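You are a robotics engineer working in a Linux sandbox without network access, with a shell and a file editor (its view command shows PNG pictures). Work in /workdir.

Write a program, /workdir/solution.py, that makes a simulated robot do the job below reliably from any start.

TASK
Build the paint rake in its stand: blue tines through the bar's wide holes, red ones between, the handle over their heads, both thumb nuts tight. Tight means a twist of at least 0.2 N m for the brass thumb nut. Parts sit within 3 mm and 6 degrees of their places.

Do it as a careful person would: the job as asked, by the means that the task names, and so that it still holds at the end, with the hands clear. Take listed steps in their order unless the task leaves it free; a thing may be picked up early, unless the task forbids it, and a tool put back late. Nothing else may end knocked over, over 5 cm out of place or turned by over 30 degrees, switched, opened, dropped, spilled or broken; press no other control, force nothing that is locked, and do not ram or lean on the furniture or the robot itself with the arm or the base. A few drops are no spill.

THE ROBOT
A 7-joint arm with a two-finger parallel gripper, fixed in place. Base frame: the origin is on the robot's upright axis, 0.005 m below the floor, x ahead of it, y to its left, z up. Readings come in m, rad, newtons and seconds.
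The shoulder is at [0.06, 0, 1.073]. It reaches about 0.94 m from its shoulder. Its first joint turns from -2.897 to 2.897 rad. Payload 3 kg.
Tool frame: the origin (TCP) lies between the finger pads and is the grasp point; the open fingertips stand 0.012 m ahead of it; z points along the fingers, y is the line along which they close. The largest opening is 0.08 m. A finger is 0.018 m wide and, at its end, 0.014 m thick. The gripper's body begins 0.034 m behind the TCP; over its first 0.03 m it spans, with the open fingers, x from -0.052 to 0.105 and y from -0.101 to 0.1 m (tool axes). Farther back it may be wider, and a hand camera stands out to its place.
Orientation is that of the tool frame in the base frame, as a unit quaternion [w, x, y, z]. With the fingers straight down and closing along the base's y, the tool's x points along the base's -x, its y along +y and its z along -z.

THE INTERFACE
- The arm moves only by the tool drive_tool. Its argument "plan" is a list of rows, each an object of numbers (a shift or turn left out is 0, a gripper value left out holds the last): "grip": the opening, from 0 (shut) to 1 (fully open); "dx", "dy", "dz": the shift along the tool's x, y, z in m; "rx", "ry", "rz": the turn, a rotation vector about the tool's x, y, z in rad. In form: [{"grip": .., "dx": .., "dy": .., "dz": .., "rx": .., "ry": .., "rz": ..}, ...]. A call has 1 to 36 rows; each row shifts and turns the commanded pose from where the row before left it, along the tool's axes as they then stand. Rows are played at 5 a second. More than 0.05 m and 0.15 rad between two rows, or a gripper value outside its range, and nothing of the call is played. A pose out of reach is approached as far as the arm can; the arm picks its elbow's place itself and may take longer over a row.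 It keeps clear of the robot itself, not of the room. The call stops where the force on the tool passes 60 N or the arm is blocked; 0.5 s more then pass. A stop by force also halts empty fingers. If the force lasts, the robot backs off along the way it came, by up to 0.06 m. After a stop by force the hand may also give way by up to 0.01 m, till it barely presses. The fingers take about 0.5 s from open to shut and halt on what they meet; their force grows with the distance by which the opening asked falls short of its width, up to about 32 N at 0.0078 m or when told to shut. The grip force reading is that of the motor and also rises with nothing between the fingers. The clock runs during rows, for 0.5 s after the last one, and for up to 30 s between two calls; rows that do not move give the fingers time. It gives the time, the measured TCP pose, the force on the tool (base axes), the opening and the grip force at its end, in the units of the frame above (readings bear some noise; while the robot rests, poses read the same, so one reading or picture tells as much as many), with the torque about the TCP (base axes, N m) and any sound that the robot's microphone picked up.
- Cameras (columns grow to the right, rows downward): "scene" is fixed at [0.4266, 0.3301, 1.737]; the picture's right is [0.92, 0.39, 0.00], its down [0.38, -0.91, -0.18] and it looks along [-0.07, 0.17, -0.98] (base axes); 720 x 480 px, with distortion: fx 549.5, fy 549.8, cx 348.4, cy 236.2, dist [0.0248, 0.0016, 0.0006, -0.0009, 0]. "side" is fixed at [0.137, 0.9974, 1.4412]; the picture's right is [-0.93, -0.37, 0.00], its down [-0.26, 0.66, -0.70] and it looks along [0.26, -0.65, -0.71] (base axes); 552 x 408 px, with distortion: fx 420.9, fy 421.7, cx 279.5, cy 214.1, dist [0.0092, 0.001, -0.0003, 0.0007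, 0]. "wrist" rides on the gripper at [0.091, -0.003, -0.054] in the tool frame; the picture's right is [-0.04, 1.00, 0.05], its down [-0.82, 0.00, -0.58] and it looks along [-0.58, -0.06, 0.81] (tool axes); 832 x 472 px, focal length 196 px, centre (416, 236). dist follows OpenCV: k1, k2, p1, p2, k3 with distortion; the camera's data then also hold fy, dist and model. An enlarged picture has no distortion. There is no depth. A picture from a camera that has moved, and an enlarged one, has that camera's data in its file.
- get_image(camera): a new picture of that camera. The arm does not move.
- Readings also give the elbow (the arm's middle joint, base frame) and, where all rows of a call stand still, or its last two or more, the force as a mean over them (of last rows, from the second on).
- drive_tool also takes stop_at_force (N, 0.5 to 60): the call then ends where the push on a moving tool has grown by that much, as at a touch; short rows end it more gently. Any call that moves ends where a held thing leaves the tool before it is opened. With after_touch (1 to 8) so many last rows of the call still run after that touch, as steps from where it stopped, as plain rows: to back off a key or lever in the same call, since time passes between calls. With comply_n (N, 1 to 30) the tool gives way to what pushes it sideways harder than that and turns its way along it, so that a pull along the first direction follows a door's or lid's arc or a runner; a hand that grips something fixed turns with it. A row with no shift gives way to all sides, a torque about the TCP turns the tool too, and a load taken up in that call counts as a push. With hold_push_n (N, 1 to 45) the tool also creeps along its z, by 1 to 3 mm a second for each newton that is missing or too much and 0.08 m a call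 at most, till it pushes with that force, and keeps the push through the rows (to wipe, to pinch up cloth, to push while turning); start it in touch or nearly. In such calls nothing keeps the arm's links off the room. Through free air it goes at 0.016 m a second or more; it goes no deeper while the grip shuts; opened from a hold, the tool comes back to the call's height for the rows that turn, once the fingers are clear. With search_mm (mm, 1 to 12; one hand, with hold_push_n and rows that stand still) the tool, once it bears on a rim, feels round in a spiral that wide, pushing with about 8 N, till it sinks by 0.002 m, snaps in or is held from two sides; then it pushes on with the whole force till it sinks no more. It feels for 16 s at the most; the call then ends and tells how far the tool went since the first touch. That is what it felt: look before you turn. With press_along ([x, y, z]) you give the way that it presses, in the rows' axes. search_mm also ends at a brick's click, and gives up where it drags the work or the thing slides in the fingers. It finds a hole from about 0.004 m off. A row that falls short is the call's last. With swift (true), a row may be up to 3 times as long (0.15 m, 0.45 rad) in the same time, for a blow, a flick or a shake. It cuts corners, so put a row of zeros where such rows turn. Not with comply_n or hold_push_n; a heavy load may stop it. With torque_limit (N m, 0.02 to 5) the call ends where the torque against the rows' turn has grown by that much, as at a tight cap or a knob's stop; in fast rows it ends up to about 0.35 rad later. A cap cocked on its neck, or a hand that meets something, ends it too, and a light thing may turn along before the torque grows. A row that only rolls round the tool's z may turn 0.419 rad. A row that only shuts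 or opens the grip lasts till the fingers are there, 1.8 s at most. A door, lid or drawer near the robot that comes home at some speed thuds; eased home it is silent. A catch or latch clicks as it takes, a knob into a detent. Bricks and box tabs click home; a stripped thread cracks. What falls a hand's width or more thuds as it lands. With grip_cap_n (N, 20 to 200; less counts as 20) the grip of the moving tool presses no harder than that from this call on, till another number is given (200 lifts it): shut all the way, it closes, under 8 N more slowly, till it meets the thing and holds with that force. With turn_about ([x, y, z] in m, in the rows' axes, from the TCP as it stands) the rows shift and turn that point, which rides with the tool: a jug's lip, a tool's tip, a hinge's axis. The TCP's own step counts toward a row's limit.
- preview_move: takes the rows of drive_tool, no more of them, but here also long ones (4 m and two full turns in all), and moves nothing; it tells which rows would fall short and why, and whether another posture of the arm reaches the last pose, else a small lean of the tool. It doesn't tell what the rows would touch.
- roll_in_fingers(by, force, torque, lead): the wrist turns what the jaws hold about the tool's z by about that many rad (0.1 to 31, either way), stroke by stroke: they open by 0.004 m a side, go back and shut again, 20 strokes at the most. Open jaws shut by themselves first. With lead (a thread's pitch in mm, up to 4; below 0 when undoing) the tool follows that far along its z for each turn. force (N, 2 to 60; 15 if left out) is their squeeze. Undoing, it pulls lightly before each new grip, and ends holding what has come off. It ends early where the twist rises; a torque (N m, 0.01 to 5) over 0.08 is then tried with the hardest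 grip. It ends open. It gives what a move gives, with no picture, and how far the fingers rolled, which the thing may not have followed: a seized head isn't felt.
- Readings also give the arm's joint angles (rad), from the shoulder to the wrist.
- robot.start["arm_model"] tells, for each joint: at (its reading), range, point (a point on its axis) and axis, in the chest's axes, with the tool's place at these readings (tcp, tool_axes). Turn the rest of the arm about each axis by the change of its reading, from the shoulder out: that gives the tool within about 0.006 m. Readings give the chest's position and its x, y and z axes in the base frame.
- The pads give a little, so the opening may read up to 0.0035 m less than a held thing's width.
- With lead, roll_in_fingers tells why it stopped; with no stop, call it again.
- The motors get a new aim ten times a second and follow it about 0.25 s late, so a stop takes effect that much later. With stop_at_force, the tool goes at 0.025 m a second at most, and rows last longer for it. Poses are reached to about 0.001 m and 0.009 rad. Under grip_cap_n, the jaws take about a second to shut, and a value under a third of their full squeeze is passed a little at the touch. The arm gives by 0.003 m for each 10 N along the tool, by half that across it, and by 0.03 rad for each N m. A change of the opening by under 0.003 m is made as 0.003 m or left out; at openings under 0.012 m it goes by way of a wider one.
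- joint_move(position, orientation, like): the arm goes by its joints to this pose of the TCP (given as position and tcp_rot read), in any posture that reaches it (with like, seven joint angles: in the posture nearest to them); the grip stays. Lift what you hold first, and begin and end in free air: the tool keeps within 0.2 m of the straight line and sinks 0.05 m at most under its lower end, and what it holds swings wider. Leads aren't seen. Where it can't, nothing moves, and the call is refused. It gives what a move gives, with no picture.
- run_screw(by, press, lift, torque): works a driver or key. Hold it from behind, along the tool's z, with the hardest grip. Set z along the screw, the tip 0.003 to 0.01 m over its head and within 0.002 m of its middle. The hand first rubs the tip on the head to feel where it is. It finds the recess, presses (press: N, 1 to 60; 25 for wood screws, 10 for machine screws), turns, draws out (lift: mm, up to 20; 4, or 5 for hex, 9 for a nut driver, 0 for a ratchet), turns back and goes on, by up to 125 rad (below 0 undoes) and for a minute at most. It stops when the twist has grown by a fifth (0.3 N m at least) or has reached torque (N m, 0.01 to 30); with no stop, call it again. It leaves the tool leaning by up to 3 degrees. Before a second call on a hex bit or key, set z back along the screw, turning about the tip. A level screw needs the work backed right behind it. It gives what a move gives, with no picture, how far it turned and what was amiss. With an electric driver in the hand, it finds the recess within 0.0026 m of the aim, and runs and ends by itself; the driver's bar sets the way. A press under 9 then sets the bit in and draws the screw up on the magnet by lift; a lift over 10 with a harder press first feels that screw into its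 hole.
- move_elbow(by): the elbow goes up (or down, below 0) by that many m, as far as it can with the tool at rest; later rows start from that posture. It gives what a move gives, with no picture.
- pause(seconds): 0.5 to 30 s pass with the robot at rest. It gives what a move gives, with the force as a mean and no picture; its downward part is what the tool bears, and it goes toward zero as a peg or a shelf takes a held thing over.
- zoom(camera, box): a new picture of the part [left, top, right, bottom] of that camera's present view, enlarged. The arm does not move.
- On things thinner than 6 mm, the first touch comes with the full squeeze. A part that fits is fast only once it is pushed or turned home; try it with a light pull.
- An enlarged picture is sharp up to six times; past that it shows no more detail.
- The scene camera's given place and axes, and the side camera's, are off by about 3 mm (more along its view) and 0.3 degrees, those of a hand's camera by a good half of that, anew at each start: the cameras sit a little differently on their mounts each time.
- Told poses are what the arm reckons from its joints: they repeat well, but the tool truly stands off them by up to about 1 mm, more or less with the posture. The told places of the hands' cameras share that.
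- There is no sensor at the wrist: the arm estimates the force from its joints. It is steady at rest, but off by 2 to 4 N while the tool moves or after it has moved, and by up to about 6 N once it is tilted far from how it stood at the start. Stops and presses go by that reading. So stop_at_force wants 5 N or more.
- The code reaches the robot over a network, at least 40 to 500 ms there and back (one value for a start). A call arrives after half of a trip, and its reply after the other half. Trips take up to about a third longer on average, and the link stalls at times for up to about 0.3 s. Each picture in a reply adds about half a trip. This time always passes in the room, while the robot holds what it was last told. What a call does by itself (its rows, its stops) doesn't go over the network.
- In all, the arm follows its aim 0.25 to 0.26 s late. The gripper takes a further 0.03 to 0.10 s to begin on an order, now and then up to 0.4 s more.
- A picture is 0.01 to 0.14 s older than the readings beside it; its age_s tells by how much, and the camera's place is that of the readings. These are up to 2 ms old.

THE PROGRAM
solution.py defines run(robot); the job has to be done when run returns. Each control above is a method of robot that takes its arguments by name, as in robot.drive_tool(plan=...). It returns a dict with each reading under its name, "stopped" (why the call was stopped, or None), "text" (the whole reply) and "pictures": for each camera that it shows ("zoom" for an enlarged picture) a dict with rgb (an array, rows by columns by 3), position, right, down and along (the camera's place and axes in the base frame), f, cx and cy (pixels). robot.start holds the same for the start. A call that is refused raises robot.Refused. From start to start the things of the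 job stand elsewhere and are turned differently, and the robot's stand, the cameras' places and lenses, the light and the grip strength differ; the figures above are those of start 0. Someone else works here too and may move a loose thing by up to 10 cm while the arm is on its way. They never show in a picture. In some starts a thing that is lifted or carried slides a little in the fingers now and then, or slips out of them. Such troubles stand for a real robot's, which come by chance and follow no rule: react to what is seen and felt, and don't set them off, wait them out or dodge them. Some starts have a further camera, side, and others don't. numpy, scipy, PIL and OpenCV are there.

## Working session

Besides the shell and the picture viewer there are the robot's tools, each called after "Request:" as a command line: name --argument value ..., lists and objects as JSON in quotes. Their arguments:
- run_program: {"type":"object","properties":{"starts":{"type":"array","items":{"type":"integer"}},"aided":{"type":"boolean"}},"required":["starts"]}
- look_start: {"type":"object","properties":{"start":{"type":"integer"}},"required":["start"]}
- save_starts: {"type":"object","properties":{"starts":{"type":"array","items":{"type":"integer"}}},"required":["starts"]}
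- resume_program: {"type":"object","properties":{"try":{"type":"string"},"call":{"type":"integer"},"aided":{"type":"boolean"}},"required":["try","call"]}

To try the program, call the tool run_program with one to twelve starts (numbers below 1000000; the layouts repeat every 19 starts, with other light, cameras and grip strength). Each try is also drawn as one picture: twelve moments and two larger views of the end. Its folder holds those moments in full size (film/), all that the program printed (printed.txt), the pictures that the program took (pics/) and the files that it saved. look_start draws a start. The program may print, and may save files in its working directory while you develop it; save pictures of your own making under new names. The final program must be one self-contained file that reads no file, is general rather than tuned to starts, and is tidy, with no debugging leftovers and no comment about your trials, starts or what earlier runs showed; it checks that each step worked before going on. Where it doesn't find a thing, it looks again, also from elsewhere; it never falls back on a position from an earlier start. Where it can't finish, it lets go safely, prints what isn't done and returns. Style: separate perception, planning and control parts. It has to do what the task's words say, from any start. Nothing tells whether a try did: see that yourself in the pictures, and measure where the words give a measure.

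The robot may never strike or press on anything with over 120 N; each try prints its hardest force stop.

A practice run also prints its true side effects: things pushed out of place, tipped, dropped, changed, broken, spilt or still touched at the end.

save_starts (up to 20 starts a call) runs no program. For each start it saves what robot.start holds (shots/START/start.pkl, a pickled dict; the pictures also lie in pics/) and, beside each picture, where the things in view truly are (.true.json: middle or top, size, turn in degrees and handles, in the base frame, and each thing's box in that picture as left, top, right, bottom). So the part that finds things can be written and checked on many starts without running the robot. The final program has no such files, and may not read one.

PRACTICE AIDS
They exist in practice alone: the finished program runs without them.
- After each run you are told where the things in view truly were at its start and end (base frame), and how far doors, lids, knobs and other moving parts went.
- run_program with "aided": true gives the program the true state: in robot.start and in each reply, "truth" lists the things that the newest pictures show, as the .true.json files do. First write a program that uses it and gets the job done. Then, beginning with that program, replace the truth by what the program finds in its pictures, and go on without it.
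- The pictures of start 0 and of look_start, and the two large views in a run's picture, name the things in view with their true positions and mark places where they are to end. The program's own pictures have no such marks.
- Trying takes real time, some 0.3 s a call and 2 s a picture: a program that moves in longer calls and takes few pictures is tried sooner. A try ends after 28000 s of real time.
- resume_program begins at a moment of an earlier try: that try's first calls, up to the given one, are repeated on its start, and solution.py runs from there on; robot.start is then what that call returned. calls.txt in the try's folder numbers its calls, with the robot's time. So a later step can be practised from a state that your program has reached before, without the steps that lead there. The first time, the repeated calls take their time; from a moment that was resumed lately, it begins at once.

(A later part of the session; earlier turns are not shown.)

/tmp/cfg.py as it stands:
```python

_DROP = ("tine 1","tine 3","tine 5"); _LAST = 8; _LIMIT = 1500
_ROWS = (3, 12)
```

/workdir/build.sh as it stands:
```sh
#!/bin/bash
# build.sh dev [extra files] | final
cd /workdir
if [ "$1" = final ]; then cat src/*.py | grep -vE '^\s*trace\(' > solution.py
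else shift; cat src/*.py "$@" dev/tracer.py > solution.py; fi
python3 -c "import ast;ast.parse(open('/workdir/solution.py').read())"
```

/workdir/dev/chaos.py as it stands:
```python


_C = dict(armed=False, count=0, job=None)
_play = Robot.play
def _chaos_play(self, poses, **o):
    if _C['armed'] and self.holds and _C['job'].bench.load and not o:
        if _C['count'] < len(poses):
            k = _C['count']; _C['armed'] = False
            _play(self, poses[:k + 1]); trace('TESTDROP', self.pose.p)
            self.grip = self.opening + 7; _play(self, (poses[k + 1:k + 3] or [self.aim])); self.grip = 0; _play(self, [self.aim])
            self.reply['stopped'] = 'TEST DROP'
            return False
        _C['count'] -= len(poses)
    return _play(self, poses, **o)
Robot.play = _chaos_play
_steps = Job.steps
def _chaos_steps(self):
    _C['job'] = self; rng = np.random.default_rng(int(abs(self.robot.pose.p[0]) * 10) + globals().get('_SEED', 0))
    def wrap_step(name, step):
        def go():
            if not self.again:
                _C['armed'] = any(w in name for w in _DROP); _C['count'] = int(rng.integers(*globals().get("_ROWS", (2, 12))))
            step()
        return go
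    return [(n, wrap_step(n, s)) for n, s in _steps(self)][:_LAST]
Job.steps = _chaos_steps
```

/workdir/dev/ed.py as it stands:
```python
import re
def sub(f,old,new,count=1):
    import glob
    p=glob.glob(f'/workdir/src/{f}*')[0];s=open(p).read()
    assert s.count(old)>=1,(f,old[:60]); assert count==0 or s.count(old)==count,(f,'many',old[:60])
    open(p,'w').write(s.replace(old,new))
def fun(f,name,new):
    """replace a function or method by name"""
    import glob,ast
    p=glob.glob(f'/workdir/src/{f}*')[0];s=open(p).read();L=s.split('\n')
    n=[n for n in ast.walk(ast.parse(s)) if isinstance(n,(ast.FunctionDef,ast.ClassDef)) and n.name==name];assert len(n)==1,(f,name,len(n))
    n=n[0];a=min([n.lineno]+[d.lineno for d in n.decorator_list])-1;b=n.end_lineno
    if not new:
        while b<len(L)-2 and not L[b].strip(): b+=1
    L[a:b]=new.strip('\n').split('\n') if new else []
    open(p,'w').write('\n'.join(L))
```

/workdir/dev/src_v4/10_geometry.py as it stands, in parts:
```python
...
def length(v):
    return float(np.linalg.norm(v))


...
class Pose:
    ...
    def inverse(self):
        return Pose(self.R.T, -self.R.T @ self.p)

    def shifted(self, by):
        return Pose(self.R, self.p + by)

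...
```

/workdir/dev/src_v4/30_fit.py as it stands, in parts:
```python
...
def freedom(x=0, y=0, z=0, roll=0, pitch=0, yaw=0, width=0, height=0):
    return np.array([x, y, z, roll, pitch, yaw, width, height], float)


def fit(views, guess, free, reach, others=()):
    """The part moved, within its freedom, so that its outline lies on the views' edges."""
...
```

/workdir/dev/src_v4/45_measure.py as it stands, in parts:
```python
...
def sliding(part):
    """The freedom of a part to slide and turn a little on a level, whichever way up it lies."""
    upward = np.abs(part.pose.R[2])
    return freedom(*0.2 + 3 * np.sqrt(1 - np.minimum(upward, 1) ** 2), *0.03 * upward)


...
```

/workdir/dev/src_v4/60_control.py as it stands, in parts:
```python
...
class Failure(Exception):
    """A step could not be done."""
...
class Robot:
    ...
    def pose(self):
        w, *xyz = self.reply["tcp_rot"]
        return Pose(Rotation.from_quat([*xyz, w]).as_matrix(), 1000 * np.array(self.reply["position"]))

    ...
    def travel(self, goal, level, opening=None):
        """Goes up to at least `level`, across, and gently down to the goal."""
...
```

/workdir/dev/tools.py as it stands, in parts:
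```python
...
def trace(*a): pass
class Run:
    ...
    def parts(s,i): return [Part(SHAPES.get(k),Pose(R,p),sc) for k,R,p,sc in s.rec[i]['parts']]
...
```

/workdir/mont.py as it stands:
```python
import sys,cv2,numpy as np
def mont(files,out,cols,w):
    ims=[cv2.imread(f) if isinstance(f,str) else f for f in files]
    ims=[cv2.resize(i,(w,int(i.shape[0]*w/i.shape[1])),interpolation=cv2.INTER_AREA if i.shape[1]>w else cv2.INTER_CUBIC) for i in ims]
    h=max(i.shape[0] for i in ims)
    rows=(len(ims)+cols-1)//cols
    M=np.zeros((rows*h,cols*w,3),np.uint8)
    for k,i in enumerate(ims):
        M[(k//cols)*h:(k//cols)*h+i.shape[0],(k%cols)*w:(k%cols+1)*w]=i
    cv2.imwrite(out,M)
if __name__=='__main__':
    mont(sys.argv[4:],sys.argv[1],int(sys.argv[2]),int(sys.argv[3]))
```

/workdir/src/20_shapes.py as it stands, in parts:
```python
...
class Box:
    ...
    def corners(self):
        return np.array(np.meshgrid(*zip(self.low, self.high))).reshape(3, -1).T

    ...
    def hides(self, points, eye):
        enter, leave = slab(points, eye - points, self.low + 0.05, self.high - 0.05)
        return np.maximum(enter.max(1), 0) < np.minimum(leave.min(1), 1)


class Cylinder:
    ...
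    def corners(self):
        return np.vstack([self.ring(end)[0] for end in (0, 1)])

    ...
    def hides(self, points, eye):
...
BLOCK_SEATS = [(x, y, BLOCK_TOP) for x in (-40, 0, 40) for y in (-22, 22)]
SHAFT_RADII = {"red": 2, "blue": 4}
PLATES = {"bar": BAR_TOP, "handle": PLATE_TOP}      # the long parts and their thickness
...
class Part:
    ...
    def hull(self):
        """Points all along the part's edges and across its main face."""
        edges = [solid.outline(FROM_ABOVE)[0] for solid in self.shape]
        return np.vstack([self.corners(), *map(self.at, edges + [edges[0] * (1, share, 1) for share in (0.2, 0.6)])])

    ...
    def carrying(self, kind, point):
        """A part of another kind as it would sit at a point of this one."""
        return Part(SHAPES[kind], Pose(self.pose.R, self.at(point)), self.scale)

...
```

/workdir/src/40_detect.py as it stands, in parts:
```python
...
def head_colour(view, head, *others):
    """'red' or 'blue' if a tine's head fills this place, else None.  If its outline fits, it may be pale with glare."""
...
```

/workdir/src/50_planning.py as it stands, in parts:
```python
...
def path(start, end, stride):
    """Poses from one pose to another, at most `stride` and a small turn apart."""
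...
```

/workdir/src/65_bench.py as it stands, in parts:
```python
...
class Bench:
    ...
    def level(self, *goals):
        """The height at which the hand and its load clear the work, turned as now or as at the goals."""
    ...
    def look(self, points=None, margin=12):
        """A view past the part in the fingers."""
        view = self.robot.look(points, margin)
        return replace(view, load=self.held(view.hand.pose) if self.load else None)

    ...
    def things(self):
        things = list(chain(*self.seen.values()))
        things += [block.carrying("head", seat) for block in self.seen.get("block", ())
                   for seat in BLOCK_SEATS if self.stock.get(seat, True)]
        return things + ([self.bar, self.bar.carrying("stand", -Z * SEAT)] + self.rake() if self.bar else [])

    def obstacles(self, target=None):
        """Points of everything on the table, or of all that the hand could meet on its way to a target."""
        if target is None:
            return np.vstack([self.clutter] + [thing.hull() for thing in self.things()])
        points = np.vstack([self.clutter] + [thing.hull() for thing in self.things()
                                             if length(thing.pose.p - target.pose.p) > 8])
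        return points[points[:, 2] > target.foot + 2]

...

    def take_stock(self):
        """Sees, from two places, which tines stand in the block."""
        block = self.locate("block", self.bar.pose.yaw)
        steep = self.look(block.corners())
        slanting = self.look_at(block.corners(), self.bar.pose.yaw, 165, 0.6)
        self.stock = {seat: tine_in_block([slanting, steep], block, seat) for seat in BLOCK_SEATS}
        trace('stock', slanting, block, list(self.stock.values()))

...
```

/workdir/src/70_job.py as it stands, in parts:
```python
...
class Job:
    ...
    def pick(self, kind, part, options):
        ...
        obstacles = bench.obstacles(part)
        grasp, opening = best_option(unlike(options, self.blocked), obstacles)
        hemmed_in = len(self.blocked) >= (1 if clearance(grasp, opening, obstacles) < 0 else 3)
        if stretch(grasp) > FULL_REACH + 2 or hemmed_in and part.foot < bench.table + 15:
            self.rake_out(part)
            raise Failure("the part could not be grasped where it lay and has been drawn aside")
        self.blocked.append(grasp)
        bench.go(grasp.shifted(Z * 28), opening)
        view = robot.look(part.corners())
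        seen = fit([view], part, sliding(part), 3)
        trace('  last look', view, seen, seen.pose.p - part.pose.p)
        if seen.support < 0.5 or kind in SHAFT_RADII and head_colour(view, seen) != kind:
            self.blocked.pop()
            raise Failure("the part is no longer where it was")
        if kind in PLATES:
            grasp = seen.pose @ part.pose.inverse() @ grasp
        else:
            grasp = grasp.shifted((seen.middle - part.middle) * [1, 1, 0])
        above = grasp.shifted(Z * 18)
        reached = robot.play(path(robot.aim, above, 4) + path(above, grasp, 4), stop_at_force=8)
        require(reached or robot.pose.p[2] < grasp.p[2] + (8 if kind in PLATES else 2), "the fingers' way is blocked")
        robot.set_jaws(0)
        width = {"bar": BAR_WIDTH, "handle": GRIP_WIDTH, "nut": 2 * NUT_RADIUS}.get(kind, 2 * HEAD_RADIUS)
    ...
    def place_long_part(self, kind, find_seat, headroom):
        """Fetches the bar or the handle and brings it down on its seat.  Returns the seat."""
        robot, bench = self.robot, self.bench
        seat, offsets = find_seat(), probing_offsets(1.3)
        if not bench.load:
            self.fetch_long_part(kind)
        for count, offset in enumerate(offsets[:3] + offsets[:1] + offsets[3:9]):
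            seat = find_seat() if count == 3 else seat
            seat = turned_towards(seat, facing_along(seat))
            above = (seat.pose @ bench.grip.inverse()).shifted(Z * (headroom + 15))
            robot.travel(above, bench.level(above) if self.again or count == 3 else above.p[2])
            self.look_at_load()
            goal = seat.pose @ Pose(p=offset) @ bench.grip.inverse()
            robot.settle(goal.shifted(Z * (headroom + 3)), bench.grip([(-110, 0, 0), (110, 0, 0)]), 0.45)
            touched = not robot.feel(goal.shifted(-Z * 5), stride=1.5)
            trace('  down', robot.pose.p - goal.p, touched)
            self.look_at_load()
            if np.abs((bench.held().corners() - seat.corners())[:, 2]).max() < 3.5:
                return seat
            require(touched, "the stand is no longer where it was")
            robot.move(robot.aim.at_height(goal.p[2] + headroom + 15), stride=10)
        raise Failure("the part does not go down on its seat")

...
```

View /workdir/v/m1.png

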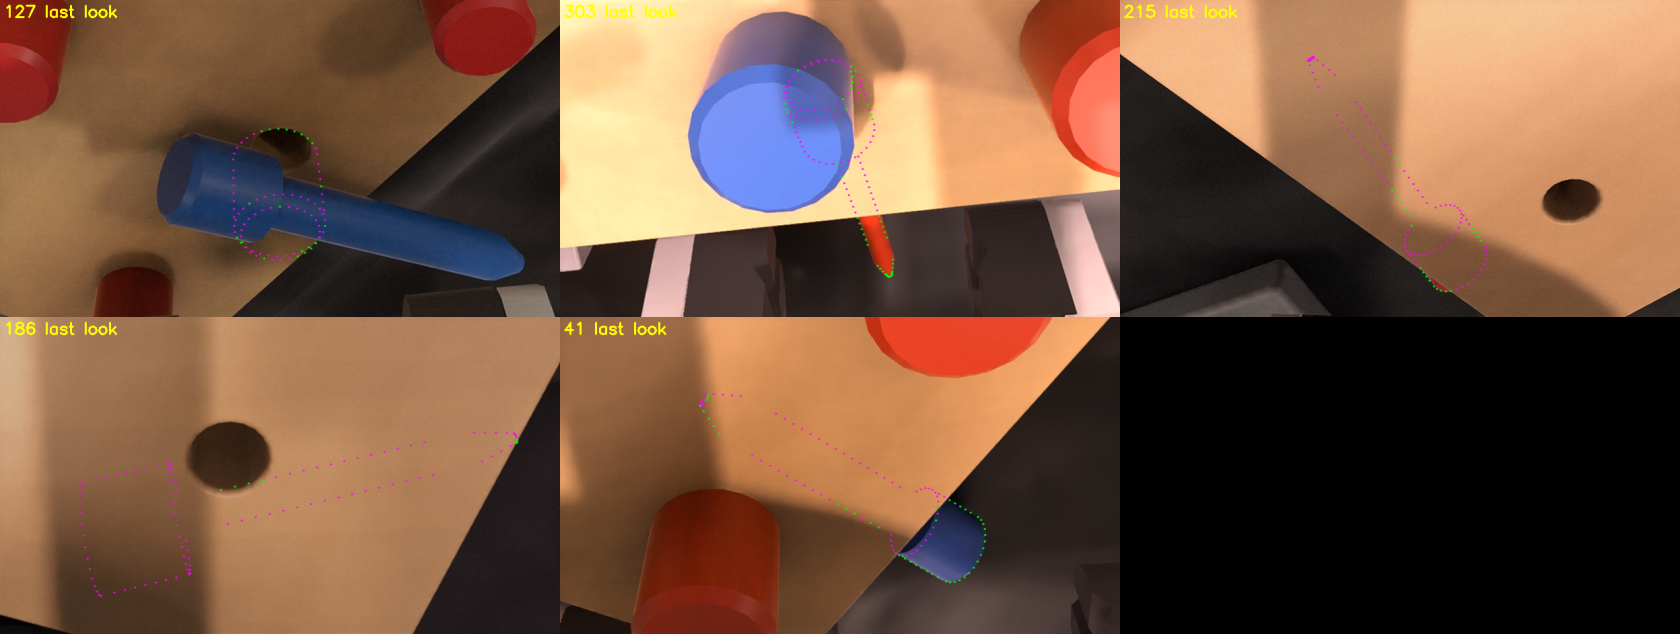

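```bash
cd /workdir && sed -n 52,70p runs/027_start39/log.txt | cut -c1-260; grep -n "rake handle" runs/027_start39/log.txt | grep -o "^[0-9]*\|('rake handle[^)]*)[^)]*)" | paste - - ; grep -B8 "hand's way" runs/027_start38/log.txt | cut -c1-220
```

```text
      moved [-0.48 -0.82 -0.73] [-3.5   1.94  2.51]
  #33 drive 10 {'stop_at_force': 15} t 54.50 [458.2 321.3 864.9] F [2.2, 1.1, 0.9] Mz 0.15 open 45.90 0.00 q [-0.21  2.36  0.1   0.55 -1.52]
  last look [pic 16 rec 15] <bar [452.08 329.7  822.86] yaw 122.00 tilt 0.0 sup 0.98> [-0.28  0.35 -0.13]
  #35 drive 8 {'stop_at_force': 8} t 57.30 [457.5 321.9 836.2] F [2.3, 0.5, -1.3] Mz 0.00 open 45.90 0.00 q [-0.19  2.35  0.13  0.48 -1.54]
  #36 drive 1  t 58.50 [457.6 322.  836.4] F [1.6, 1.9, -1.7] Mz -0.02 open 30.00 37.10 q [-0.19  2.36  0.13  0.47 -1.53]
  truth ('rake bar', (0.453, 0.33, 0.847), -58.0, 1)
  #37 drive 6  t 60.40 [574.9 320.7 912.5] F [-4.2, -5.2, -0.5] Mz 1.16 open 30.40 37.50 q [-0.27  1.99  0.14  0.79 -1.6 ]
  truth ('grey rake stand', (0.585, 0.34, 0.855), -70.0, 0) ('rake bar', (0.569, 0.33, 0.917), -59.0, 6)
      moved [-0.14  1.02 -0.04] [ -7.85   0.72 -21.84]
  truth ('rake bar', (0.57, 0.331, 0.917), -59.0, 6)
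  in hand [pic 17 rec 16] <bar [570.47 328.94 892.88] yaw 120.71 tilt 5.0 sup 0.65> [-9.48  0.   13.52] [-9.91  0.39 20.26] [-0.62  4.78 -2.38]
  #39 drive 3  t 63.20 [577.4 319.7 907.5] F [3.3, 1.8, -1.5] Mz 0.31 open 30.00 37.00 q [-0.24  2.    0.26  0.75 -1.64]
  truth ('grey rake stand', (0.587, 0.341, 0.855), -71.0, 0) ('rake bar', (0.573, 0.33, 0.912), -65.0, 2)
      moved [-0.37 -1.03 -1.18] [ 1.61 -3.82  5.84]
    settle 1.80
  #40 drive 3  t 64.50 [577.  319.8 906.8] F [1.1, 1.4, -2.7] Mz 0.22 open 30.00 36.80 q [-0.23  2.01  0.26  0.75 -1.64]
  truth ('rake bar', (0.572, 0.33, 0.911), -65.0, 1)
      moved [-0.56 -0.7  -0.46] [ 3.3  -4.9   5.78]
    settle 1.61
2	('rake handle', (0.608, 0.064, 0.843), -62.0, 0)
247	('rake handle', (0.614, 0.062, 0.843), -66.0, 0)
  #214 drive 1  t 420.30 [471.  591.  802.4] F [-1.2, -0.4, 2.6] Mz 0.20 open 10.50 46.00 q [-0.65  1.41  0.69  0.94  1.24]
  truth ('fine red tine', (0.427, 0.609, 0.775), 137.0, 0) ('fine red tine', (0.455, 0.603, 0.793), 52.0, 84)
      option <[547.31 424.94 738.62] [ 46.59 173.87   0.  ]> 22.50 stretch 572.91 room 21.55 cost 13.59
  #215 drive 8  t 426.10 [547.5 424.8 876.4] F [-0.6, 0.8, 0.5] Mz 0.07 open 10.50 45.80 q [-0.78  1.81  0.63  0.89  0.86]
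  truth ('fine red tine', (0.53, 0.435, 0.868), 59.0, 84)
      moved [-0.23 -0.03  0.73] [-1.55 -5.8  -1.62]
  #216 drive 13 {'stop_at_force': 15} t 429.50 [547.9 425.1 802.7] F [-0.7, 0.6, 1.6] Mz 0.12 open 0.00 35.10 q [-0.69  1.78  0.73  0.79  0.81] STOP stopped in row 8: the held thing left the tool
  truth ('fine red tine', (0.602, 0.398, 0.731), 58.0, 85)
TROUBLE tine 3 (red) something is in the hand's way
```

```bash
cd /workdir && python3 - <<'E'
import sys;sys.path.insert(0,'dev')
from ed import *
sub('70','''            above = (seat.pose @ bench.grip.inverse()).shifted(Z * (headroom + 15))
            robot.travel(above, bench.level(above) if self.again or count == 3 else above.p[2])
''','''            above = (seat.pose @ bench.grip.inverse()).shifted(Z * (headroom + 30))
            robot.travel(above, bench.level(above) if self.again or count == 3 else above.p[2])
''')
sub('70','''        view = robot.look(part.corners())
        seen = fit([view], part, sliding(part), 3)
        trace('  last look', view, seen, seen.pose.p - part.pose.p)
        if seen.support < 0.5 or kind in SHAFT_RADII and head_colour(view, seen) != kind:
            self.blocked.pop()
            raise Failure("the part is no longer where it was")
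''','''        seen = bench.last_look(kind, part)
        if seen is None:
            self.blocked.pop()
            raise Failure("the part is no longer where it was")
''')
sub('65','''        points = np.vstack([self.clutter] + [thing.hull() for thing in self.things()
                                             if length(thing.pose.p - target.pose.p) > 8])
''','''        points = np.vstack([self.clutter] + [thing.hull() for thing in self.neighbours(target)])
''')
sub('65','''    def obstacles(self, target=None):
''','''    def neighbours(self, part):
        return [thing for thing in self.things() if length(thing.pose.p - part.pose.p) > 8]

    def obstacles(self, target=None):
''')
sub('65','''    def take_stock(self):
''','''    def last_look(self, kind, part):
        """The part under the open fingers, or None if it has gone.  One that is hidden is taken to be there."""
        view, neighbours = self.look(part.corners()), self.neighbours(part)
        hidden = np.any([thing.hides(part.hull(), view.camera.p) for thing in neighbours], axis=0)
        if np.mean(hidden) > (0.8 if kind in PLATES else 0.2):
            return part
        seen = fit([view], part, sliding(part), 3, neighbours)
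        trace('  last look', view, seen, seen.pose.p - part.pose.p, np.mean(hidden))
        return seen if seen.support > 0.5 and (kind not in SHAFT_RADII or head_colour(view, seen) == kind) else None

    def take_stock(self):
''')
sub('65','''        self.stock = {seat: tine_in_block([slanting, steep], block, seat) for seat in BLOCK_SEATS}
''','''        self.stock = {seat: tine_in_block([slanting, steep], block, seat, expected=self.stock.get(seat, True))
                      for seat in BLOCK_SEATS}
''')
fun('45','tine_in_block','''
def tine_in_block(views, block, seat, expected):
    """The colour of the tine in a seat of the block, or None.  Where none is expected, its outline has to fit too."""
    for view in views:
        head = fit([view], block.carrying("head", seat), freedom(1, 1, 0.5), 2)
        if head_colour(view, head) and (expected or head.support > 0.65):
            return head_colour(view, head)
    return None
''')
E
cat > /tmp/t3.py <<'E'
exec(open('dev/tools.py').read())
for d in sorted(glob.glob('runs/02[157]_start*')):
    R=Run(os.path.basename(d));n=0
    for i,r in enumerate(R.rec):
        if r['tag']=='stock' and n<2:
            n+=1;v=R.view(i);b=R.parts(i)[0]
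            H=[fit([v], b.carrying("head", s), freedom(1, 1, 0.5), 2) for s in BLOCK_SEATS]
            print(d[5:],i,[(str(head_colour(v,h))[0],round(float(h.support),2)) for h in H])
E
python3 /tmp/t3.py
```

```text
021_start13 21 [('r', 0.98), ('r', 0.95), ('r', 0.95), ('b', 0.96), ('b', 0.94), ('r', 0.94)]
021_start17 23 [('r', 0.97), ('r', 0.98), ('r', 0.97), ('b', 0.95), ('b', 0.95), ('r', 0.94)]
021_start19 21 [('r', 0.98), ('r', 0.97), ('r', 0.96), ('b', 0.96), ('b', 0.95), ('r', 0.97)]
021_start21 23 [('r', 0.95), ('r', 0.98), ('r', 0.94), ('b', 0.94), ('b', 0.96), ('r', 0.96)]
021_start34 23 [('r', 0.97), ('r', 0.94), ('r', 0.96), ('b', 0.95), ('b', 0.94), ('r', 0.9)]
025_start30 23 [('r', 0.88), ('r', 0.96), ('r', 0.94), ('b', 0.94), ('b', 0.94), ('r', 0.92)]
025_start31 24 [('r', 0.97), ('r', 0.97), ('r', 0.97), ('b', 0.97), ('b', 0.96), ('r', 0.94)]
025_start32 22 [('r', 0.98), ('r', 0.94), ('r', 0.96), ('b', 0.95), ('b', 0.96), ('r', 0.95)]
025_start32 41 [('r', 0.97), ('r', 0.96), ('r', 0.96), ('N', 0.16), ('b', 0.96), ('r', 0.94)]
025_start33 23 [('r', 0.95), ('r', 0.92), ('r', 0.96), ('b', 0.94), ('b', 0.94), ('r', 0.96)]
025_start35 23 [('r', 0.96), ('r', 0.97), ('r', 0.98), ('b', 0.94), ('b', 0.93), ('r', 0.96)]
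025_start36 23 [('r', 0.95), ('r', 0.98), ('r', 0.95), ('b', 0.94), ('b', 0.92), ('r', 0.92)]
027_start37 21 [('r', 0.96), ('r', 0.97), ('r', 0.97), ('b', 0.94), ('b', 0.94), ('r', 0.96)]
027_start37 36 [('r', 0.96), ('r', 0.98), ('r', 0.96), ('b', 0.38), ('b', 0.96), ('r', 0.96)]
027_start38 21 [('r', 0.95), ('r', 0.96), ('r', 0.94), ('b', 0.96), ('b', 0.95), ('r', 0.91)]
027_start38 36 [('r', 0.95), ('r', 0.96), ('r', 0.93), ('N', 0.17), ('b', 0.92), ('r', 0.91)]
027_start39 29 [('r', 0.95), ('r', 0.96), ('r', 0.94), ('b', 0.94), ('b', 0.95), ('r', 0.94)]
027_start39 44 [('r', 0.95), ('r', 0.97), ('r', 0.96), ('N', 0.2), ('b', 0.95), ('r', 0.94)]
027_start40 23 [('r', 0.93), ('r', 0.96), ('r', 0.94), ('b', 0.94), ('b', 0.94), ('r', 0.96)]
027_start40 38 [('r', 0.93), ('r', 0.94), ('r', 0.95), ('N', 0.2), ('b', 0.95), ('r', 0.94)]
027_start41 24 [('r', 0.91), ('r', 0.96), ('r', 0.96), ('b', 0.94), ('b', 0.94), ('r', 0.92)]
027_start41 39 [('r', 0.9), ('r', 0.96), ('r', 0.96), ('N', 0.12), ('b', 0.95), ('r', 0.92)]
027_start42 23 [('r', 0.95), ('r', 0.99), ('r', 0.96), ('b', 0.97), ('b', 0.93), ('r', 0.93)]
027_start42 38 [('r', 0.95), ('r', 0.98), ('r', 0.96), ('N', 0.15), ('b', 0.96), ('r', 0.92)]
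```

```bash
cd /workdir && ./build.sh dev /tmp/cfg.py dev/chaos.py
```

```text
(no output)
```

Request:
run_program --starts '[37,38,39,41,43,44]' --aided true

```text
start 37: the program ran to its end; ended at 779 s after 361 calls; force stops 0; side effects: none; picture: runs/028_start37/film.png
truly, at the start (base frame, m): grey rake stand middle [0.366, 0.473, 0.798], turned -36.0 degrees; rake bar middle [0.318, 0.381, 0.79], turned -46.0 degrees; broad blue tine middle [0.243, 0.619, 0.8], turned -85.0 degrees; fine red tine middle [0.218, 0.645, 0.8], turned -34.0 degrees; fine red tine middle [0.267, 0.594, 0.8], turned 19.0 degrees; fine red tine middle [0.271, 0.646, 0.8], turned 16.0 degrees; fine red tine middle [0.295, 0.621, 0.8], turned -158.0 degrees; broad blue tine middle [0.246, 0.672, 0.8], turned -100.0 degrees; rake handle middle [0.508, 0.209, 0.785], turned -49.0 degrees; brass thumb nut middle [0.512, 0.317, 0.772], turned -101.0 degrees; brass thumb nut middle [0.538, 0.402, 0.772], turned -49.0 degrees; brush pot middle [0.749, 0.15, 0.818], turned 138.0 degrees
truly, at the end (base frame, m): grey rake stand middle [0.338, 0.456, 0.798], turned -21.0 degrees; rake bar middle [0.339, 0.456, 0.847], turned -21.0 degrees; broad blue tine middle [0.282, 0.479, 0.82], turned -84.0 degrees; fine red tine middle [0.351, 0.452, 0.82], turned -78.0 degrees; fine red tine middle [0.304, 0.47, 0.82], turned -69.0 degrees; fine red tine middle [0.373, 0.443, 0.82], turned -7.0 degrees; fine red tine middle [0.327, 0.461, 0.82], turned -24.0 degrees; broad blue tine middle [0.397, 0.434, 0.82], turned -102.0 degrees; rake handle middle [0.508, 0.209, 0.785], turned -49.0 degrees; brass thumb nut middle [0.512, 0.317, 0.772], turned -101.0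 degrees; brass thumb nut middle [0.538, 0.402, 0.772], turned -49.0 degrees; white-tipped stir stick middle [0.587, 0.515, 0.832], turned 161.0 degrees; white paint cup middle [0.604, 0.509, 0.812], turned -39.0 degrees; rubber dabber middle [0.451, 0.643, 0.803], turned -48.0 degrees; tine block middle [0.202, 0.612, 0.791], turned -47.0 degrees; tall clear cup middle [0.637, 0.635, 0.825], turned 2.0 degrees
tine 1 (blue): a move was cut short (TEST DROP)
tine 1 (blue): the fingers' way is blocked
tine 1 (blue): a move was cut short (None)
tine 3 (red): a move was cut short (TEST DROP)
tine 5 (red): a move was cut short (TEST DROP)
The rake is built and both nuts are tight.

start 38: the program ran to its end; ended at 527 s after 295 calls; force stops 0; side effects: none; picture: runs/028_start38/film.png
truly, at the start (base frame, m): grey rake stand middle [0.459, 0.591, 0.756], turned -28.0 degrees; rake bar middle [0.61, 0.336, 0.748], turned 145.0 degrees; broad blue tine middle [0.248, 0.681, 0.757], turned -91.0 degrees; fine red tine middle [0.223, 0.708, 0.757], turned 120.0 degrees; fine red tine middle [0.272, 0.655, 0.757], turned -164.0 degrees; fine red tine middle [0.277, 0.708, 0.757], turned 4.0 degrees; fine red tine middle [0.301, 0.682, 0.757], turned 27.0 degrees; broad blue tine middle [0.252, 0.735, 0.757], turned 152.0 degrees; rake handle middle [0.342, 0.478, 0.745], turned -34.0 degrees; brass thumb nut middle [0.67, 0.47, 0.733], turned -23.0 degrees; brass thumb nut middle [0.619, 0.545, 0.733], turned 6.0 degrees
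truly, at the end (base frame, m): grey rake stand middle [0.459, 0.591, 0.756], turned -28.0 degrees; rake bar middle [0.459, 0.59, 0.799], turned 152.0 degrees; broad blue tine middle [0.403, 0.62, 0.775], turned 153.0 degrees; fine red tine middle [0.47, 0.584, 0.775], turned 70.0 degrees; fine red tine middle [0.426, 0.608, 0.775], turned 137.0 degrees; fine red tine middle [0.492, 0.572, 0.775], turned 4.0 degrees; fine red tine middle [0.448, 0.596, 0.775], turned -163.0 degrees; broad blue tine middle [0.515, 0.56, 0.775], turned 151.0 degrees; rake handle middle [0.342, 0.478, 0.745], turned -34.0 degrees; brass thumb nut middle [0.67, 0.47, 0.733], turned -23.0 degrees; brass thumb nut middle [0.619, 0.545, 0.733], turned 6.0 degrees; white-tipped stir stick middle [0.687, 0.638, 0.792], turned 179.0 degrees; white paint cup middle [0.704, 0.637, 0.772], turned -21.0 degrees; tall clear cup middle [0.649, 0.755, 0.775], turned -80.0 degrees; rubber dabber middle [0.527, 0.783, 0.764], turned 2.0 degrees; teaspoon middle [0.401, 0.77, 0.736], turned 6.0 degrees
tine 1 (blue): a move was cut short (TEST DROP)
tine 3 (red): a move was cut short (TEST DROP)
tine 5 (red): a move was cut short (TEST DROP)
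The rake is built and both nuts are tight.

start 39: the program ran to its end; ended at 1459 s after 641 calls; force stops 0; side effects: none; picture: runs/028_start39/film.png
truly, at the start (base frame, m): grey rake stand middle [0.571, 0.33, 0.855], turned -63.0 degrees; rake bar middle [0.452, 0.329, 0.847], turned -58.0 degrees; broad blue tine middle [0.395, 0.508, 0.857], turned -4.0 degrees; fine red tine middle [0.371, 0.54, 0.857], turned -50.0 degrees; fine red tine middle [0.42, 0.477, 0.857], turned -81.0 degrees; fine red tine middle [0.43, 0.535, 0.857], turned -133.0 degrees; fine red tine middle [0.455, 0.504, 0.857], turned 88.0 degrees; broad blue tine middle [0.405, 0.567, 0.857], turned 116.0 degrees; rake handle middle [0.608, 0.064, 0.843], turned -62.0 degrees; brass thumb nut middle [0.73, 0.175, 0.831], turned -38.0 degrees; brass thumb nut middle [0.66, 0.08, 0.831], turned -85.0 degrees; tine block middle [0.413, 0.522, 0.848], turned -52.0 degrees; teaspoon middle [0.609, 0.614, 0.836], turned -60.0 degrees; rubber dabber middle [0.671, 0.503, 0.87], turned -64.0 degrees
truly, at the end (base frame, m): grey rake stand middle [0.571, 0.33, 0.855], turned -63.0 degrees; rake bar middle [0.571, 0.33, 0.9], turned -63.0 degrees; broad blue tine middle [0.539, 0.392, 0.875], turned 133.0 degrees; fine red tine middle [0.566, 0.342, 0.875], turned -2.0 degrees; fine red tine middle [0.552, 0.367, 0.875], turned -147.0 degrees; fine red tine middle [0.471, 0.322, 0.829], turned 72.0 degrees; fine red tine middle [0.578, 0.317, 0.875], turned 114.0 degrees; broad blue tine middle [0.405, 0.567, 0.857], turned 116.0 degrees; rake handle middle [0.608, 0.064, 0.843], turned -62.0 degrees; brass thumb nut middle [0.73, 0.175, 0.831], turned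 -38.0 degrees; brass thumb nut middle [0.66, 0.08, 0.831], turned -85.0 degrees; tine block middle [0.412, 0.521, 0.848], turned -52.0 degrees; rubber dabber middle [0.671, 0.503, 0.87], turned -64.0 degrees; teaspoon middle [0.609, 0.614, 0.836], turned -60.0 degrees; fork middle [0.651, 0.612, 0.839], turned -64.0 degrees; white-tipped stir stick middle [0.841, 0.332, 0.889], turned 82.0 degrees
tine 1 (blue): a move was cut short (TEST DROP)
tine 3 (red): a move was cut short (TEST DROP)
tine 5 (red): a move was cut short (TEST DROP)
tine 5 (red): the fallen tine cannot be taken by its head
tine 5 (red): the fallen tine cannot be taken by its head
tine 5 (red): the fallen tine cannot be taken by its head
tine 5 (red): the fallen tine cannot be taken by its head
tine 5 (red): the fallen tine cannot be taken by its head
tine 5 (red): the fallen tine cannot be taken by its head
tine 5 (red): something is in the hand's way
Not done: tine 5 (red), tine 6 (blue)

start 41: the program ran to its end; ended at 474 s after 280 calls; force stops 0; side effects: none; picture: runs/028_start41/film.png
truly, at the start (base frame, m): grey rake stand middle [0.464, 0.527, 0.826], turned -31.0 degrees; rake bar middle [0.346, 0.417, 0.818], turned -44.0 degrees; broad blue tine middle [0.232, 0.655, 0.828], turned -36.0 degrees; fine red tine middle [0.202, 0.687, 0.828], turned -45.0 degrees; fine red tine middle [0.262, 0.623, 0.828], turned 105.0 degrees; fine red tine middle [0.267, 0.688, 0.828], turned -20.0 degrees; fine red tine middle [0.298, 0.656, 0.828], turned -6.0 degrees; broad blue tine middle [0.237, 0.72, 0.828], turned 168.0 degrees; rake handle middle [0.64, 0.188, 0.814], turned -35.0 degrees; brass thumb nut middle [0.642, 0.331, 0.8], turned -102.0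 degrees; brass thumb nut middle [0.672, 0.262, 0.8], turned 69.0 degrees
truly, at the end (base frame, m): grey rake stand middle [0.464, 0.527, 0.826], turned -31.0 degrees; rake bar middle [0.465, 0.527, 0.876], turned -31.0 degrees; broad blue tine middle [0.4, 0.567, 0.848], turned -55.0 degrees; fine red tine middle [0.478, 0.52, 0.848], turned -85.0 degrees; fine red tine middle [0.426, 0.552, 0.848], turned 66.0 degrees; fine red tine middle [0.504, 0.503, 0.848], turned -172.0 degrees; fine red tine middle [0.452, 0.535, 0.848], turned -20.0 degrees; broad blue tine middle [0.531, 0.487, 0.848], turned 164.0 degrees; rake handle middle [0.64, 0.188, 0.814], turned -35.0 degrees; brass thumb nut middle [0.642, 0.331, 0.8], turned -102.0 degrees; brass thumb nut middle [0.672, 0.262, 0.8], turned 69.0 degrees; white-tipped stir stick middle [0.652, 0.556, 0.866], turned 157.0 degrees; white paint cup middle [0.67, 0.548, 0.845], turned -43.0 degrees; rubber dabber middle [0.462, 0.694, 0.832], turned -65.0 degrees; tall clear cup middle [0.695, 0.699, 0.85], turned -25.0 degrees; plastic paint spreader middle [0.548, 0.74, 0.8], turned -63.0 degrees
tine 1 (blue): a move was cut short (TEST DROP)
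tine 3 (red): a move was cut short (TEST DROP)
tine 5 (red): a move was cut short (TEST DROP)
tine 5 (red): something is in the hand's way
tine 5 (red): the part could not be grasped where it lay and has been drawn aside
The rake is built and both nuts are tight.

start 43: the program ran to its end; ended at 327 s after 211 calls; force stops 0; side effects: none; picture: runs/028_start43/film.png
truly, at the start (base frame, m): grey rake stand middle [0.48, 0.446, 0.887], turned -40.0 degrees; rake bar middle [0.311, 0.455, 0.878], turned -36.0 degrees; broad blue tine middle [0.31, 0.618, 0.889], turned -84.0 degrees; fine red tine middle [0.277, 0.639, 0.889], turned -28.0 degrees; fine red tine middle [0.343, 0.597, 0.889], turned -67.0 degrees; fine red tine middle [0.333, 0.654, 0.889], turned 125.0 degrees; fine red tine middle [0.366, 0.633, 0.889], turned -167.0 degrees; broad blue tine middle [0.3, 0.675, 0.889], turned 71.0 degrees; rake handle middle [0.541, 0.295, 0.874], turned -37.0 degrees; brass thumb nut middle [0.678, 0.351, 0.86], turned -25.0 degrees; brass thumb nut middle [0.619, 0.328, 0.86], turned 3.0 degrees; tine block middle [0.322, 0.636, 0.879], turned -33.0 degrees; rubber dabber middle [0.515, 0.654, 0.902], turned -65.0 degrees
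truly, at the end (base frame, m): grey rake stand middle [0.48, 0.446, 0.887], turned -40.0 degrees; rake bar middle [0.48, 0.445, 0.937], turned -40.0 degrees; broad blue tine middle [0.428, 0.489, 0.909], turned -59.0 degrees; fine red tine middle [0.469, 0.454, 0.909], turned 35.0 degrees; fine red tine middle [0.449, 0.471, 0.909], turned -17.0 degrees; fine red tine middle [0.512, 0.418, 0.909], turned 123.0 degrees; fine red tine middle [0.49, 0.436, 0.909], turned -164.0 degrees; broad blue tine middle [0.532, 0.4, 0.909], turned 71.0 degrees; rake handle middle [0.541, 0.295, 0.874], turned -37.0 degrees; brass thumb nut middle [0.678, 0.351, 0.86], turned -25.0 degrees; brass thumb nut middle [0.619, 0.328, 0.86], turned 3.0 degrees; white-tipped stir stick middle [0.666, 0.547, 0.919], turned 112.0 degrees; white paint cup middle [0.672, 0.53, 0.899], turned -88.0 degrees; rubber dabber middle [0.515, 0.654, 0.902], turned -65.0 degrees; plastic paint spreader middle [0.591, 0.696, 0.861], turned -63.0 degrees; tine block middle [0.321, 0.636, 0.879], turned -32.0 degrees
tine 1 (blue): a move was cut short (TEST DROP)
tine 3 (red): a move was cut short (TEST DROP)
tine 5 (red): a move was cut short (TEST DROP)
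The rake is built and both nuts are tight.

start 44: the program ran to its end; ended at 359 s after 214 calls; force stops 0; side effects: rake tine was dropped, not set down; picture: runs/028_start44/film.png
truly, at the start (base frame, m): grey rake stand middle [0.484, 0.583, 0.853], turned -35.0 degrees; rake bar middle [0.393, 0.496, 0.844], turned -48.0 degrees; broad blue tine middle [0.247, 0.664, 0.855], turned 100.0 degrees; fine red tine middle [0.225, 0.699, 0.855], turned -11.0 degrees; fine red tine middle [0.269, 0.63, 0.855], turned 125.0 degrees; fine red tine middle [0.285, 0.688, 0.855], turned -31.0 degrees; fine red tine middle [0.307, 0.654, 0.855], turned 56.0 degrees; broad blue tine middle [0.263, 0.723, 0.855], turned 122.0 degrees; rake handle middle [0.632, 0.295, 0.839], turned -46.0 degrees; brass thumb nut middle [0.671, 0.483, 0.825], turned -155.0 degrees; brass thumb nut middle [0.595, 0.409, 0.825], turned 134.0 degrees
truly, at the end (base frame, m): grey rake stand middle [0.484, 0.583, 0.853], turned -35.0 degrees; rake bar middle [0.483, 0.584, 0.905], turned -35.0 degrees; broad blue tine middle [0.424, 0.625, 0.876], turned 81.0 degrees; fine red tine middle [0.495, 0.575, 0.876], turned -46.0 degrees; fine red tine middle [0.449, 0.608, 0.876], turned 65.0 degrees; fine red tine middle [0.519, 0.559, 0.876], turned -21.0 degrees; fine red tine middle [0.472, 0.592, 0.876], turned 112.0 degrees; broad blue tine middle [0.542, 0.543, 0.876], turned 123.0 degrees; rake handle middle [0.632, 0.295, 0.839], turned -46.0 degrees; brass thumb nut middle [0.671, 0.483, 0.825], turned -155.0 degrees; brass thumb nut middle [0.595, 0.409, 0.825], turned 134.0 degrees; white-tipped stir stick middle [0.701, 0.645, 0.884], turned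 125.0 degrees; white paint cup middle [0.711, 0.63, 0.864], turned -75.0 degrees; rubber dabber middle [0.568, 0.748, 0.862], turned -21.0 degrees; teaspoon middle [0.459, 0.781, 0.829], turned -17.0 degrees; fork middle [0.489, 0.809, 0.832], turned -21.0 degrees
tine 1 (blue): a move was cut short (TEST DROP)
tine 3 (red): a move was cut short (TEST DROP)
tine 5 (red): a move was cut short (TEST DROP)
The rake is built and both nuts are tight.
```

```bash
cd /workdir && grep -A60 TESTDROP runs/028_start37/log.txt | head -90 | grep -vE "moved|candidates" | cut -c1-250; grep -n "rake stand\|tine block" runs/028_start37/log.txt | grep -o "^[0-9]*\|('\(grey\|tine block\)[^)]*)[^)]*)" | tr '\n' ' '
```

```text
TESTDROP [260.6 592.1 954.4]
  #67 drive 2  t 101.60 [298.  536.4 954.5] F [0.9, -0.1, 1.2] Mz 0.10 open 17.20 0.00 q [ 0.55  2.06 -0.2   0.84 -1.36]
  truth ('broad blue tine', (0.275, 0.56, 0.782), 96.0, 94) ('fine red tine', (0.268, 0.595, 0.8), 15.0, 0)
  #68 drive 1  t 102.70 [297.8 536.8 954.6] F [1.5, -0.1, 1.4] Mz 0.10 open 0.00 33.30 q [ 0.55  2.05 -0.2   0.84 -1.36]
  truth ('broad blue tine', (0.273, 0.571, 0.77), -72.0, 87)
TROUBLE tine 1 (blue) a move was cut short (TEST DROP)
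  #69 drive 6  t 104.60 [297.8 536.9 954.6] F [1.7, 0.0, 1.4] Mz 0.10 open 0.00 33.40 q [ 0.55  2.05 -0.2   0.84 -1.36]
  #70 drive 1  t 105.50 [297.8 536.9 954.6] F [1.7, -0.1, 1.5] Mz 0.10 open 0.00 33.30 q [ 0.55  2.05 -0.2   0.84 -1.36]
AGAIN tine 1 (blue) at call 70 real 69 cpu 7
  #71 drive 15  t 109.70 [385.8 499.1 924.1] F [-0.4, -1.3, -0.1] Mz 0.09 open 79.80 0.00 q [ 0.27  2.04 -0.13  0.78  0.13]
  track stand [pic 26 rec 23] <stand [365.63 472.83 764.28] yaw 144.41 tilt 0.0 sup 0.75>
  track bar [pic 26 rec 24] <bar [366.2  472.63 821.68] yaw 144.28 tilt 0.0 sup 0.99> [0.09 0.14 0.09]
  head [pic 26 rec 25] <head [316.18 509.27 838.68] yaw 144.28 tilt 0.0 sup 0.25> [ 0.28 -0.62  2.29]
  head [pic 26 rec 26] <head [316.18 508.67 839.69] yaw 144.28 tilt 0.0 sup 0.24> [-0.12 -0.06  3.25]
  head [pic 26 rec 27] <head [315.96 507.95 840.91] yaw 144.28 tilt 0.0 sup 0.24> [-0.39  0.74  4.42]
  head [pic 26 rec 28] <head [315.29 508.96 849.03] yaw 144.28 tilt 0.0 sup 0.24> [ 0.89  0.25 12.2 ]
  head [pic 26 rec 29] <head [315.57 508.32 851.87] yaw 144.28 tilt 0.0 sup 0.26> [ 0.21  0.66 14.92]
  head [pic 26 rec 30] <head [317.58 509.17 857.84] yaw 144.28 tilt 0.0 sup 0.34> [-1.08 -1.46 20.64]
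  head [pic 26 rec 31] <head [317.28 508.7  859.  ] yaw 144.28 tilt 0.0 sup 0.37> [-1.12 -0.82 21.75]
  head [pic 26 rec 32] <head [315.2  508.33 865.17] yaw 144.28 tilt 0.0 sup 0.23> [ 0.56  0.9  27.66]
  head [pic 26 rec 33] <head [316.62 508.91 869.79] yaw 144.28 tilt 0.0 sup 0.29> [-0.37 -0.58 32.09]
  head [pic 26 rec 34] <head [316.86 508.57 872.33] yaw 144.28 tilt 0.0 sup 0.27> [-0.81 -0.43 34.52]
  #73 drive 14  t 113.60 [228.3 653.5 929.1] F [3.6, -0.3, 0.1] Mz 0.20 open 79.80 0.10 q [ 0.53  1.68 -0.35  0.96 -0.99]
inspect block [pic 27 rec 35] <block [256.83 632.75 763.8 ] yaw 133.98 tilt 0.0 sup 0.98>
  #76 drive 4  t 115.80 [290.7 608.5 929. ] F [-0.4, 0.4, 0.4] Mz 0.13 open 79.80 0.10 q [ 0.53  1.79 -0.33  0.91 -1.1 ]
stock [pic 29 rec 36] <block [256.87 632.74 763.98] yaw 133.97 tilt 0.0 sup 0.98> ['red', 'red', 'red', None, 'blue', 'red']
  #78 drive 12  t 119.20 [311.8 569.6 929.3] F [3.2, -0.5, 0.9] Mz 0.05 open 79.80 0.10 q [ 0.32  1.93 -0.17  0.83  0.11]
inspect blue [pic 30 rec 38] <blue [288.43 577.18 771.91] yaw 66.11 tilt 82.6 sup 0.70>
  #80 drive 11  t 122.60 [293.  559.5 928.2] F [1.1, -0.1, 0.1] Mz 0.22 open 79.80 0.10 q [ 0.53  1.99 -0.27  0.82 -1.  ]
  two views [pic 30 rec 39] <blue [288.32 578.05 770.25] yaw -15.04 tilt 87.0 sup 0.77> 0.13
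  two views [pic 31 rec 40] <blue [288.32 578.05 770.25] yaw -15.04 tilt 87.0 sup 0.77>
      option <[274.14 572.64 777.4 ] [145.62 105.8    0.  ]> 59.31 stretch 530.81 room -7.60 cost 440.53
  #82 drive 17  t 139.80 [274.4 572.3 907.3] F [0.7, -0.9, -0.3] Mz 0.21 open 59.80 0.00 q [ 0.83  1.96 -0.55  0.86 -2.83]
  #83 drive 11 {'stop_at_force': 15} t 144.50 [274.2 572.1 804.9] F [0.5, 0.7, 0.3] Mz 0.28 open 59.80 0.10 q [ 0.68  1.93 -0.72  0.71 -2.73]
  #85 drive 8 {'stop_at_force': 8} t 146.70 [274.3 572.6 796. ] F [2.2, -1.1, 1.0] Mz 0.22 open 59.80 0.20 q [ 0.67  1.93 -0.73  0.71 -2.73] STOP stopped in row 6: TOUCH
  truth ('broad blue tine', (0.247, 0.672, 0.8), -99.0, 0) ('fine red tine', (0.271, 0.647, 0.8), 17.0, 0) ('fine red tine', (0.296, 0.622, 0.8), -158.0, 0) ('tine block', (0.257, 0.634, 0.791), -46.0, 0)
TROUBLE tine 1 (blue) the fingers' way is blocked
  #86 drive 6  t 148.70 [274.3 572.5 796. ] F [2.4, 0.1, 0.6] Mz 0.23 open 59.80 0.00 q [ 0.67  1.93 -0.73  0.71 -2.73]
  #87 drive 8  t 151.00 [275.1 572.7 907.7] F [1.0, -1.0, -0.6] Mz 0.11 open 59.80 0.10 q [ 0.84  1.95 -0.56  0.87 -2.83]
AGAIN tine 1 (blue) at call 87 real 103 cpu 20
  #88 drive 27  t 157.10 [386.1 498.  923.4] F [-1.7, -1.3, 0.5] Mz -0.01 open 79.80 0.10 q [ 0.29  2.03 -0.13  0.79  0.13]
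  track stand [pic 33 rec 41] <stand [365.76 472.87 764.33] yaw 144.41 tilt 0.0 sup 0.76>
  track bar [pic 33 rec 42] <bar [366.35 472.68 821.74] yaw 144.29 tilt 0.0 sup 1.00> [-0.1  -0.13  0.06]
  head [pic 33 rec 43] <head [316.85 509.44 838.37] yaw 144.29 tilt 0.0 sup 0.26> [-0.12 -1.08  1.93]
  head [pic 33 rec 44] <head [316.23 508.67 839.82] yaw 144.29 tilt 0.0 sup 0.27> [-0.05  0.04  3.32]
  head [pic 33 rec 45] <head [316.33 508.16 840.65] yaw 144.29 tilt 0.0 sup 0.27> [-0.49  0.44  4.12]
  head [pic 33 rec 46] <head [315.93 508.68 849.24] yaw 144.29 tilt 0.0 sup 0.24> [ 0.22  0.22 12.34]
  head [pic 33 rec 47] <head [315.79 508.62 851.98] yaw 144.29 tilt 0.0 sup 0.19> [ 0.32  0.38 14.97]
  head [pic 33 rec 48] <head [316.95 508.73 856.94] yaw 144.29 tilt 0.0 sup 0.28> [-0.68 -0.49 19.72]
  head [pic 33 rec 49] <head [317.2  508.72 859.06] yaw 144.29 tilt 0.0 sup 0.33> [-0.92 -0.65 21.75]
  head [pic 33 rec 50] <head [315.63 508.83 866.04] yaw 144.29 tilt 0.0 sup 0.32> [ 0.61  0.28 28.43]
  head [pic 33 rec 51] <head [316.14 508.86 871.41] yaw 144.29 tilt 0.0 sup 0.30> [ 0.15 -0.08 33.58]
  head [pic 33 rec 52] <head [316.2  508.46 871.99] yaw 144.29 tilt 0.0 sup 0.30> [-0.16  0.25 34.13]
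--
TESTDROP [309.9 488.2 955.1]
  #179 drive 2  t 367.80 [326.8 461.  955.7] F [0.7, -0.2, 0.1] Mz 0.11 open 17.20 0.00 q [ 0.25  2.25 -0.04  0.78 -1.7 ] heard: thud
  truth ('fine red tine', (0.341, 0.505, 0.783), -149.0, 76)
  #180 drive 1  t 368.90 [326.7 461.1 955.6] F [0.6, -0.2, 0.2] Mz 0.11 open 0.00 33.20 q [ 0.25  2.25 -0.04  0.78 -1.7 ]
  truth ('fine red tine', (0.335, 0.505, 0.774), 104.0, 98)
TROUBLE tine 3 (red) a move was cut short (TEST DROP)
  #181 drive 6  t 370.80 [326.7 461.1 955.6] F [0.5, -0.2, 0.1] Mz 0.12 open 0.00 33.50 q [ 0.25  2.25 -0.04  0.78 -1.7 ]
  #182 drive 1  t 371.80 [326.7 461.1 955.6] F [0.5, -0.3, 0.1] Mz 0.11 open 0.00 33.40 q [ 0.25  2.25 -0.04  0.78 -1.7 ]
AGAIN tine 3 (red) at call 182 real 255 cpu 48
  #183 drive 14  t 375.80 [349.8 486.9 923.8] F [1.5, -0.9, 0.1] Mz 0.15 open 80.00 0.10 q [ 0.06  2.15 -0.03  0.74 -0.14]
  track stand [pic 57 rec 93] <stand [338.22 456.48 763.96] yaw 158.68 tilt 0.0 sup 0.73>
  track bar [pic 57 rec 94] <bar [338.19 457.03 821.32] yaw 158.73 tilt 0.0 sup 0.99> [-0.05 -0.59 -0.38]
  head [pic 57 rec 95] <head [327.05 461.99 838.06] yaw 158.73 tilt 0.0 sup 0.16> [-0.19 -0.66  2.04]
  head [pic 57 rec 96] <head [326.94 461.58 840.45] yaw 158.73 tilt 0.0 sup 0.13> [-0.24 -0.18  4.32]
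  head [pic 57 rec 97] <head [326.57 461.05 841.53] yaw 158.73 tilt 0.0 sup 0.11> [-0.07  0.53  5.36]
  head [pic 57 rec 98] <head [326.96 460.96 846.29] yaw 158.73 tilt 0.0 sup 0.17> [-0.52  0.47  9.92]
  head [pic 57 rec 99] <head [327.2  461.35 853.05] yaw 158.73 tilt 0.0 sup 0.16> [-0.61 -0.04 16.39]
  head [pic 57 rec 100] <head [326.87 461.94 859.01] yaw 158.73 tilt 0.0 sup 0.23> [-0.02 -0.54 22.1 ]
  head [pic 57 rec 101] <head [326.74 461.36 860.19] yaw 158.73 tilt 0.0 sup 0.23> [-0.12  0.14 23.24]
  head [pic 57 rec 102] <head [327.36 460.86 862.13] yaw 158.73 tilt 0.0 sup 0.18> [-0.98  0.41 25.09]
  head [pic 57 rec 103] <head [326.8  461.59 871.08] yaw 158.73 tilt 0.0 sup 0.26> [-0.09 -0.14 33.66]
  head [pic 57 rec 104] <head [327.5  460.94 873.45] yaw 158.73 tilt 0.0 sup 0.20> [-1.1   0.27 35.93]
  #185 drive 14  t 379.80 [170.8 624.4 929. ] F [2.4, 0.5, 1.3] Mz 0.13 open 80.00 0.10 q [ 0.36  1.87 -0.21  0.87 -1.24]
inspect block [pic 58 rec 105] <block [201.78 613.43 763.93] yaw 131.39 tilt 0.0 sup 0.92>
  #188 drive 4  t 382.00 [241.1 598.5 928.9] F [0.2, -1.6, 0.4] Mz -0.02 open 80.00 0.10 q [ 0.35  1.91 -0.18  0.84 -1.38]
2 ('grey rake stand', (0.366, 0.473, 0.798), -36.0, 0) 5 ('tine block', (0.257, 0.633, 0.791), -46.0, 0) 159 ('tine block', (0.257, 0.634, 0.791), -46.0, 0) 199 ('grey rake stand', (0.343, 0.458, 0.798), -23.0, 0) ('tine block', (0.211, 0.616, 0.791), -50.0, 0) 201 ('grey rake stand', (0.338, 0.456, 0.798), -21.0, 0) ('tine block', (0.205, 0.613, 0.791), -50.0, 0) 205 ('tine block', (0.203, 0.611, 0.791), -49.0, 0) 250 ('tine block', (0.202, 0.613, 0.791), -49.0, 0) 253 ('tine block', (0.201, 0.614, 0.791), -49.0, 0) 321 ('tine block', (0.202, 0.613, 0.791), -48.0, 0) 547 ('tine block', (0.201, 0.615, 0.791), -49.0, 0) 549 ('tine block',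 (0.202, 0.613, 0.791), -47.0, 0) 716 ('tine block', (0.202, 0.612, 0.791), -47.0, 0) 
```

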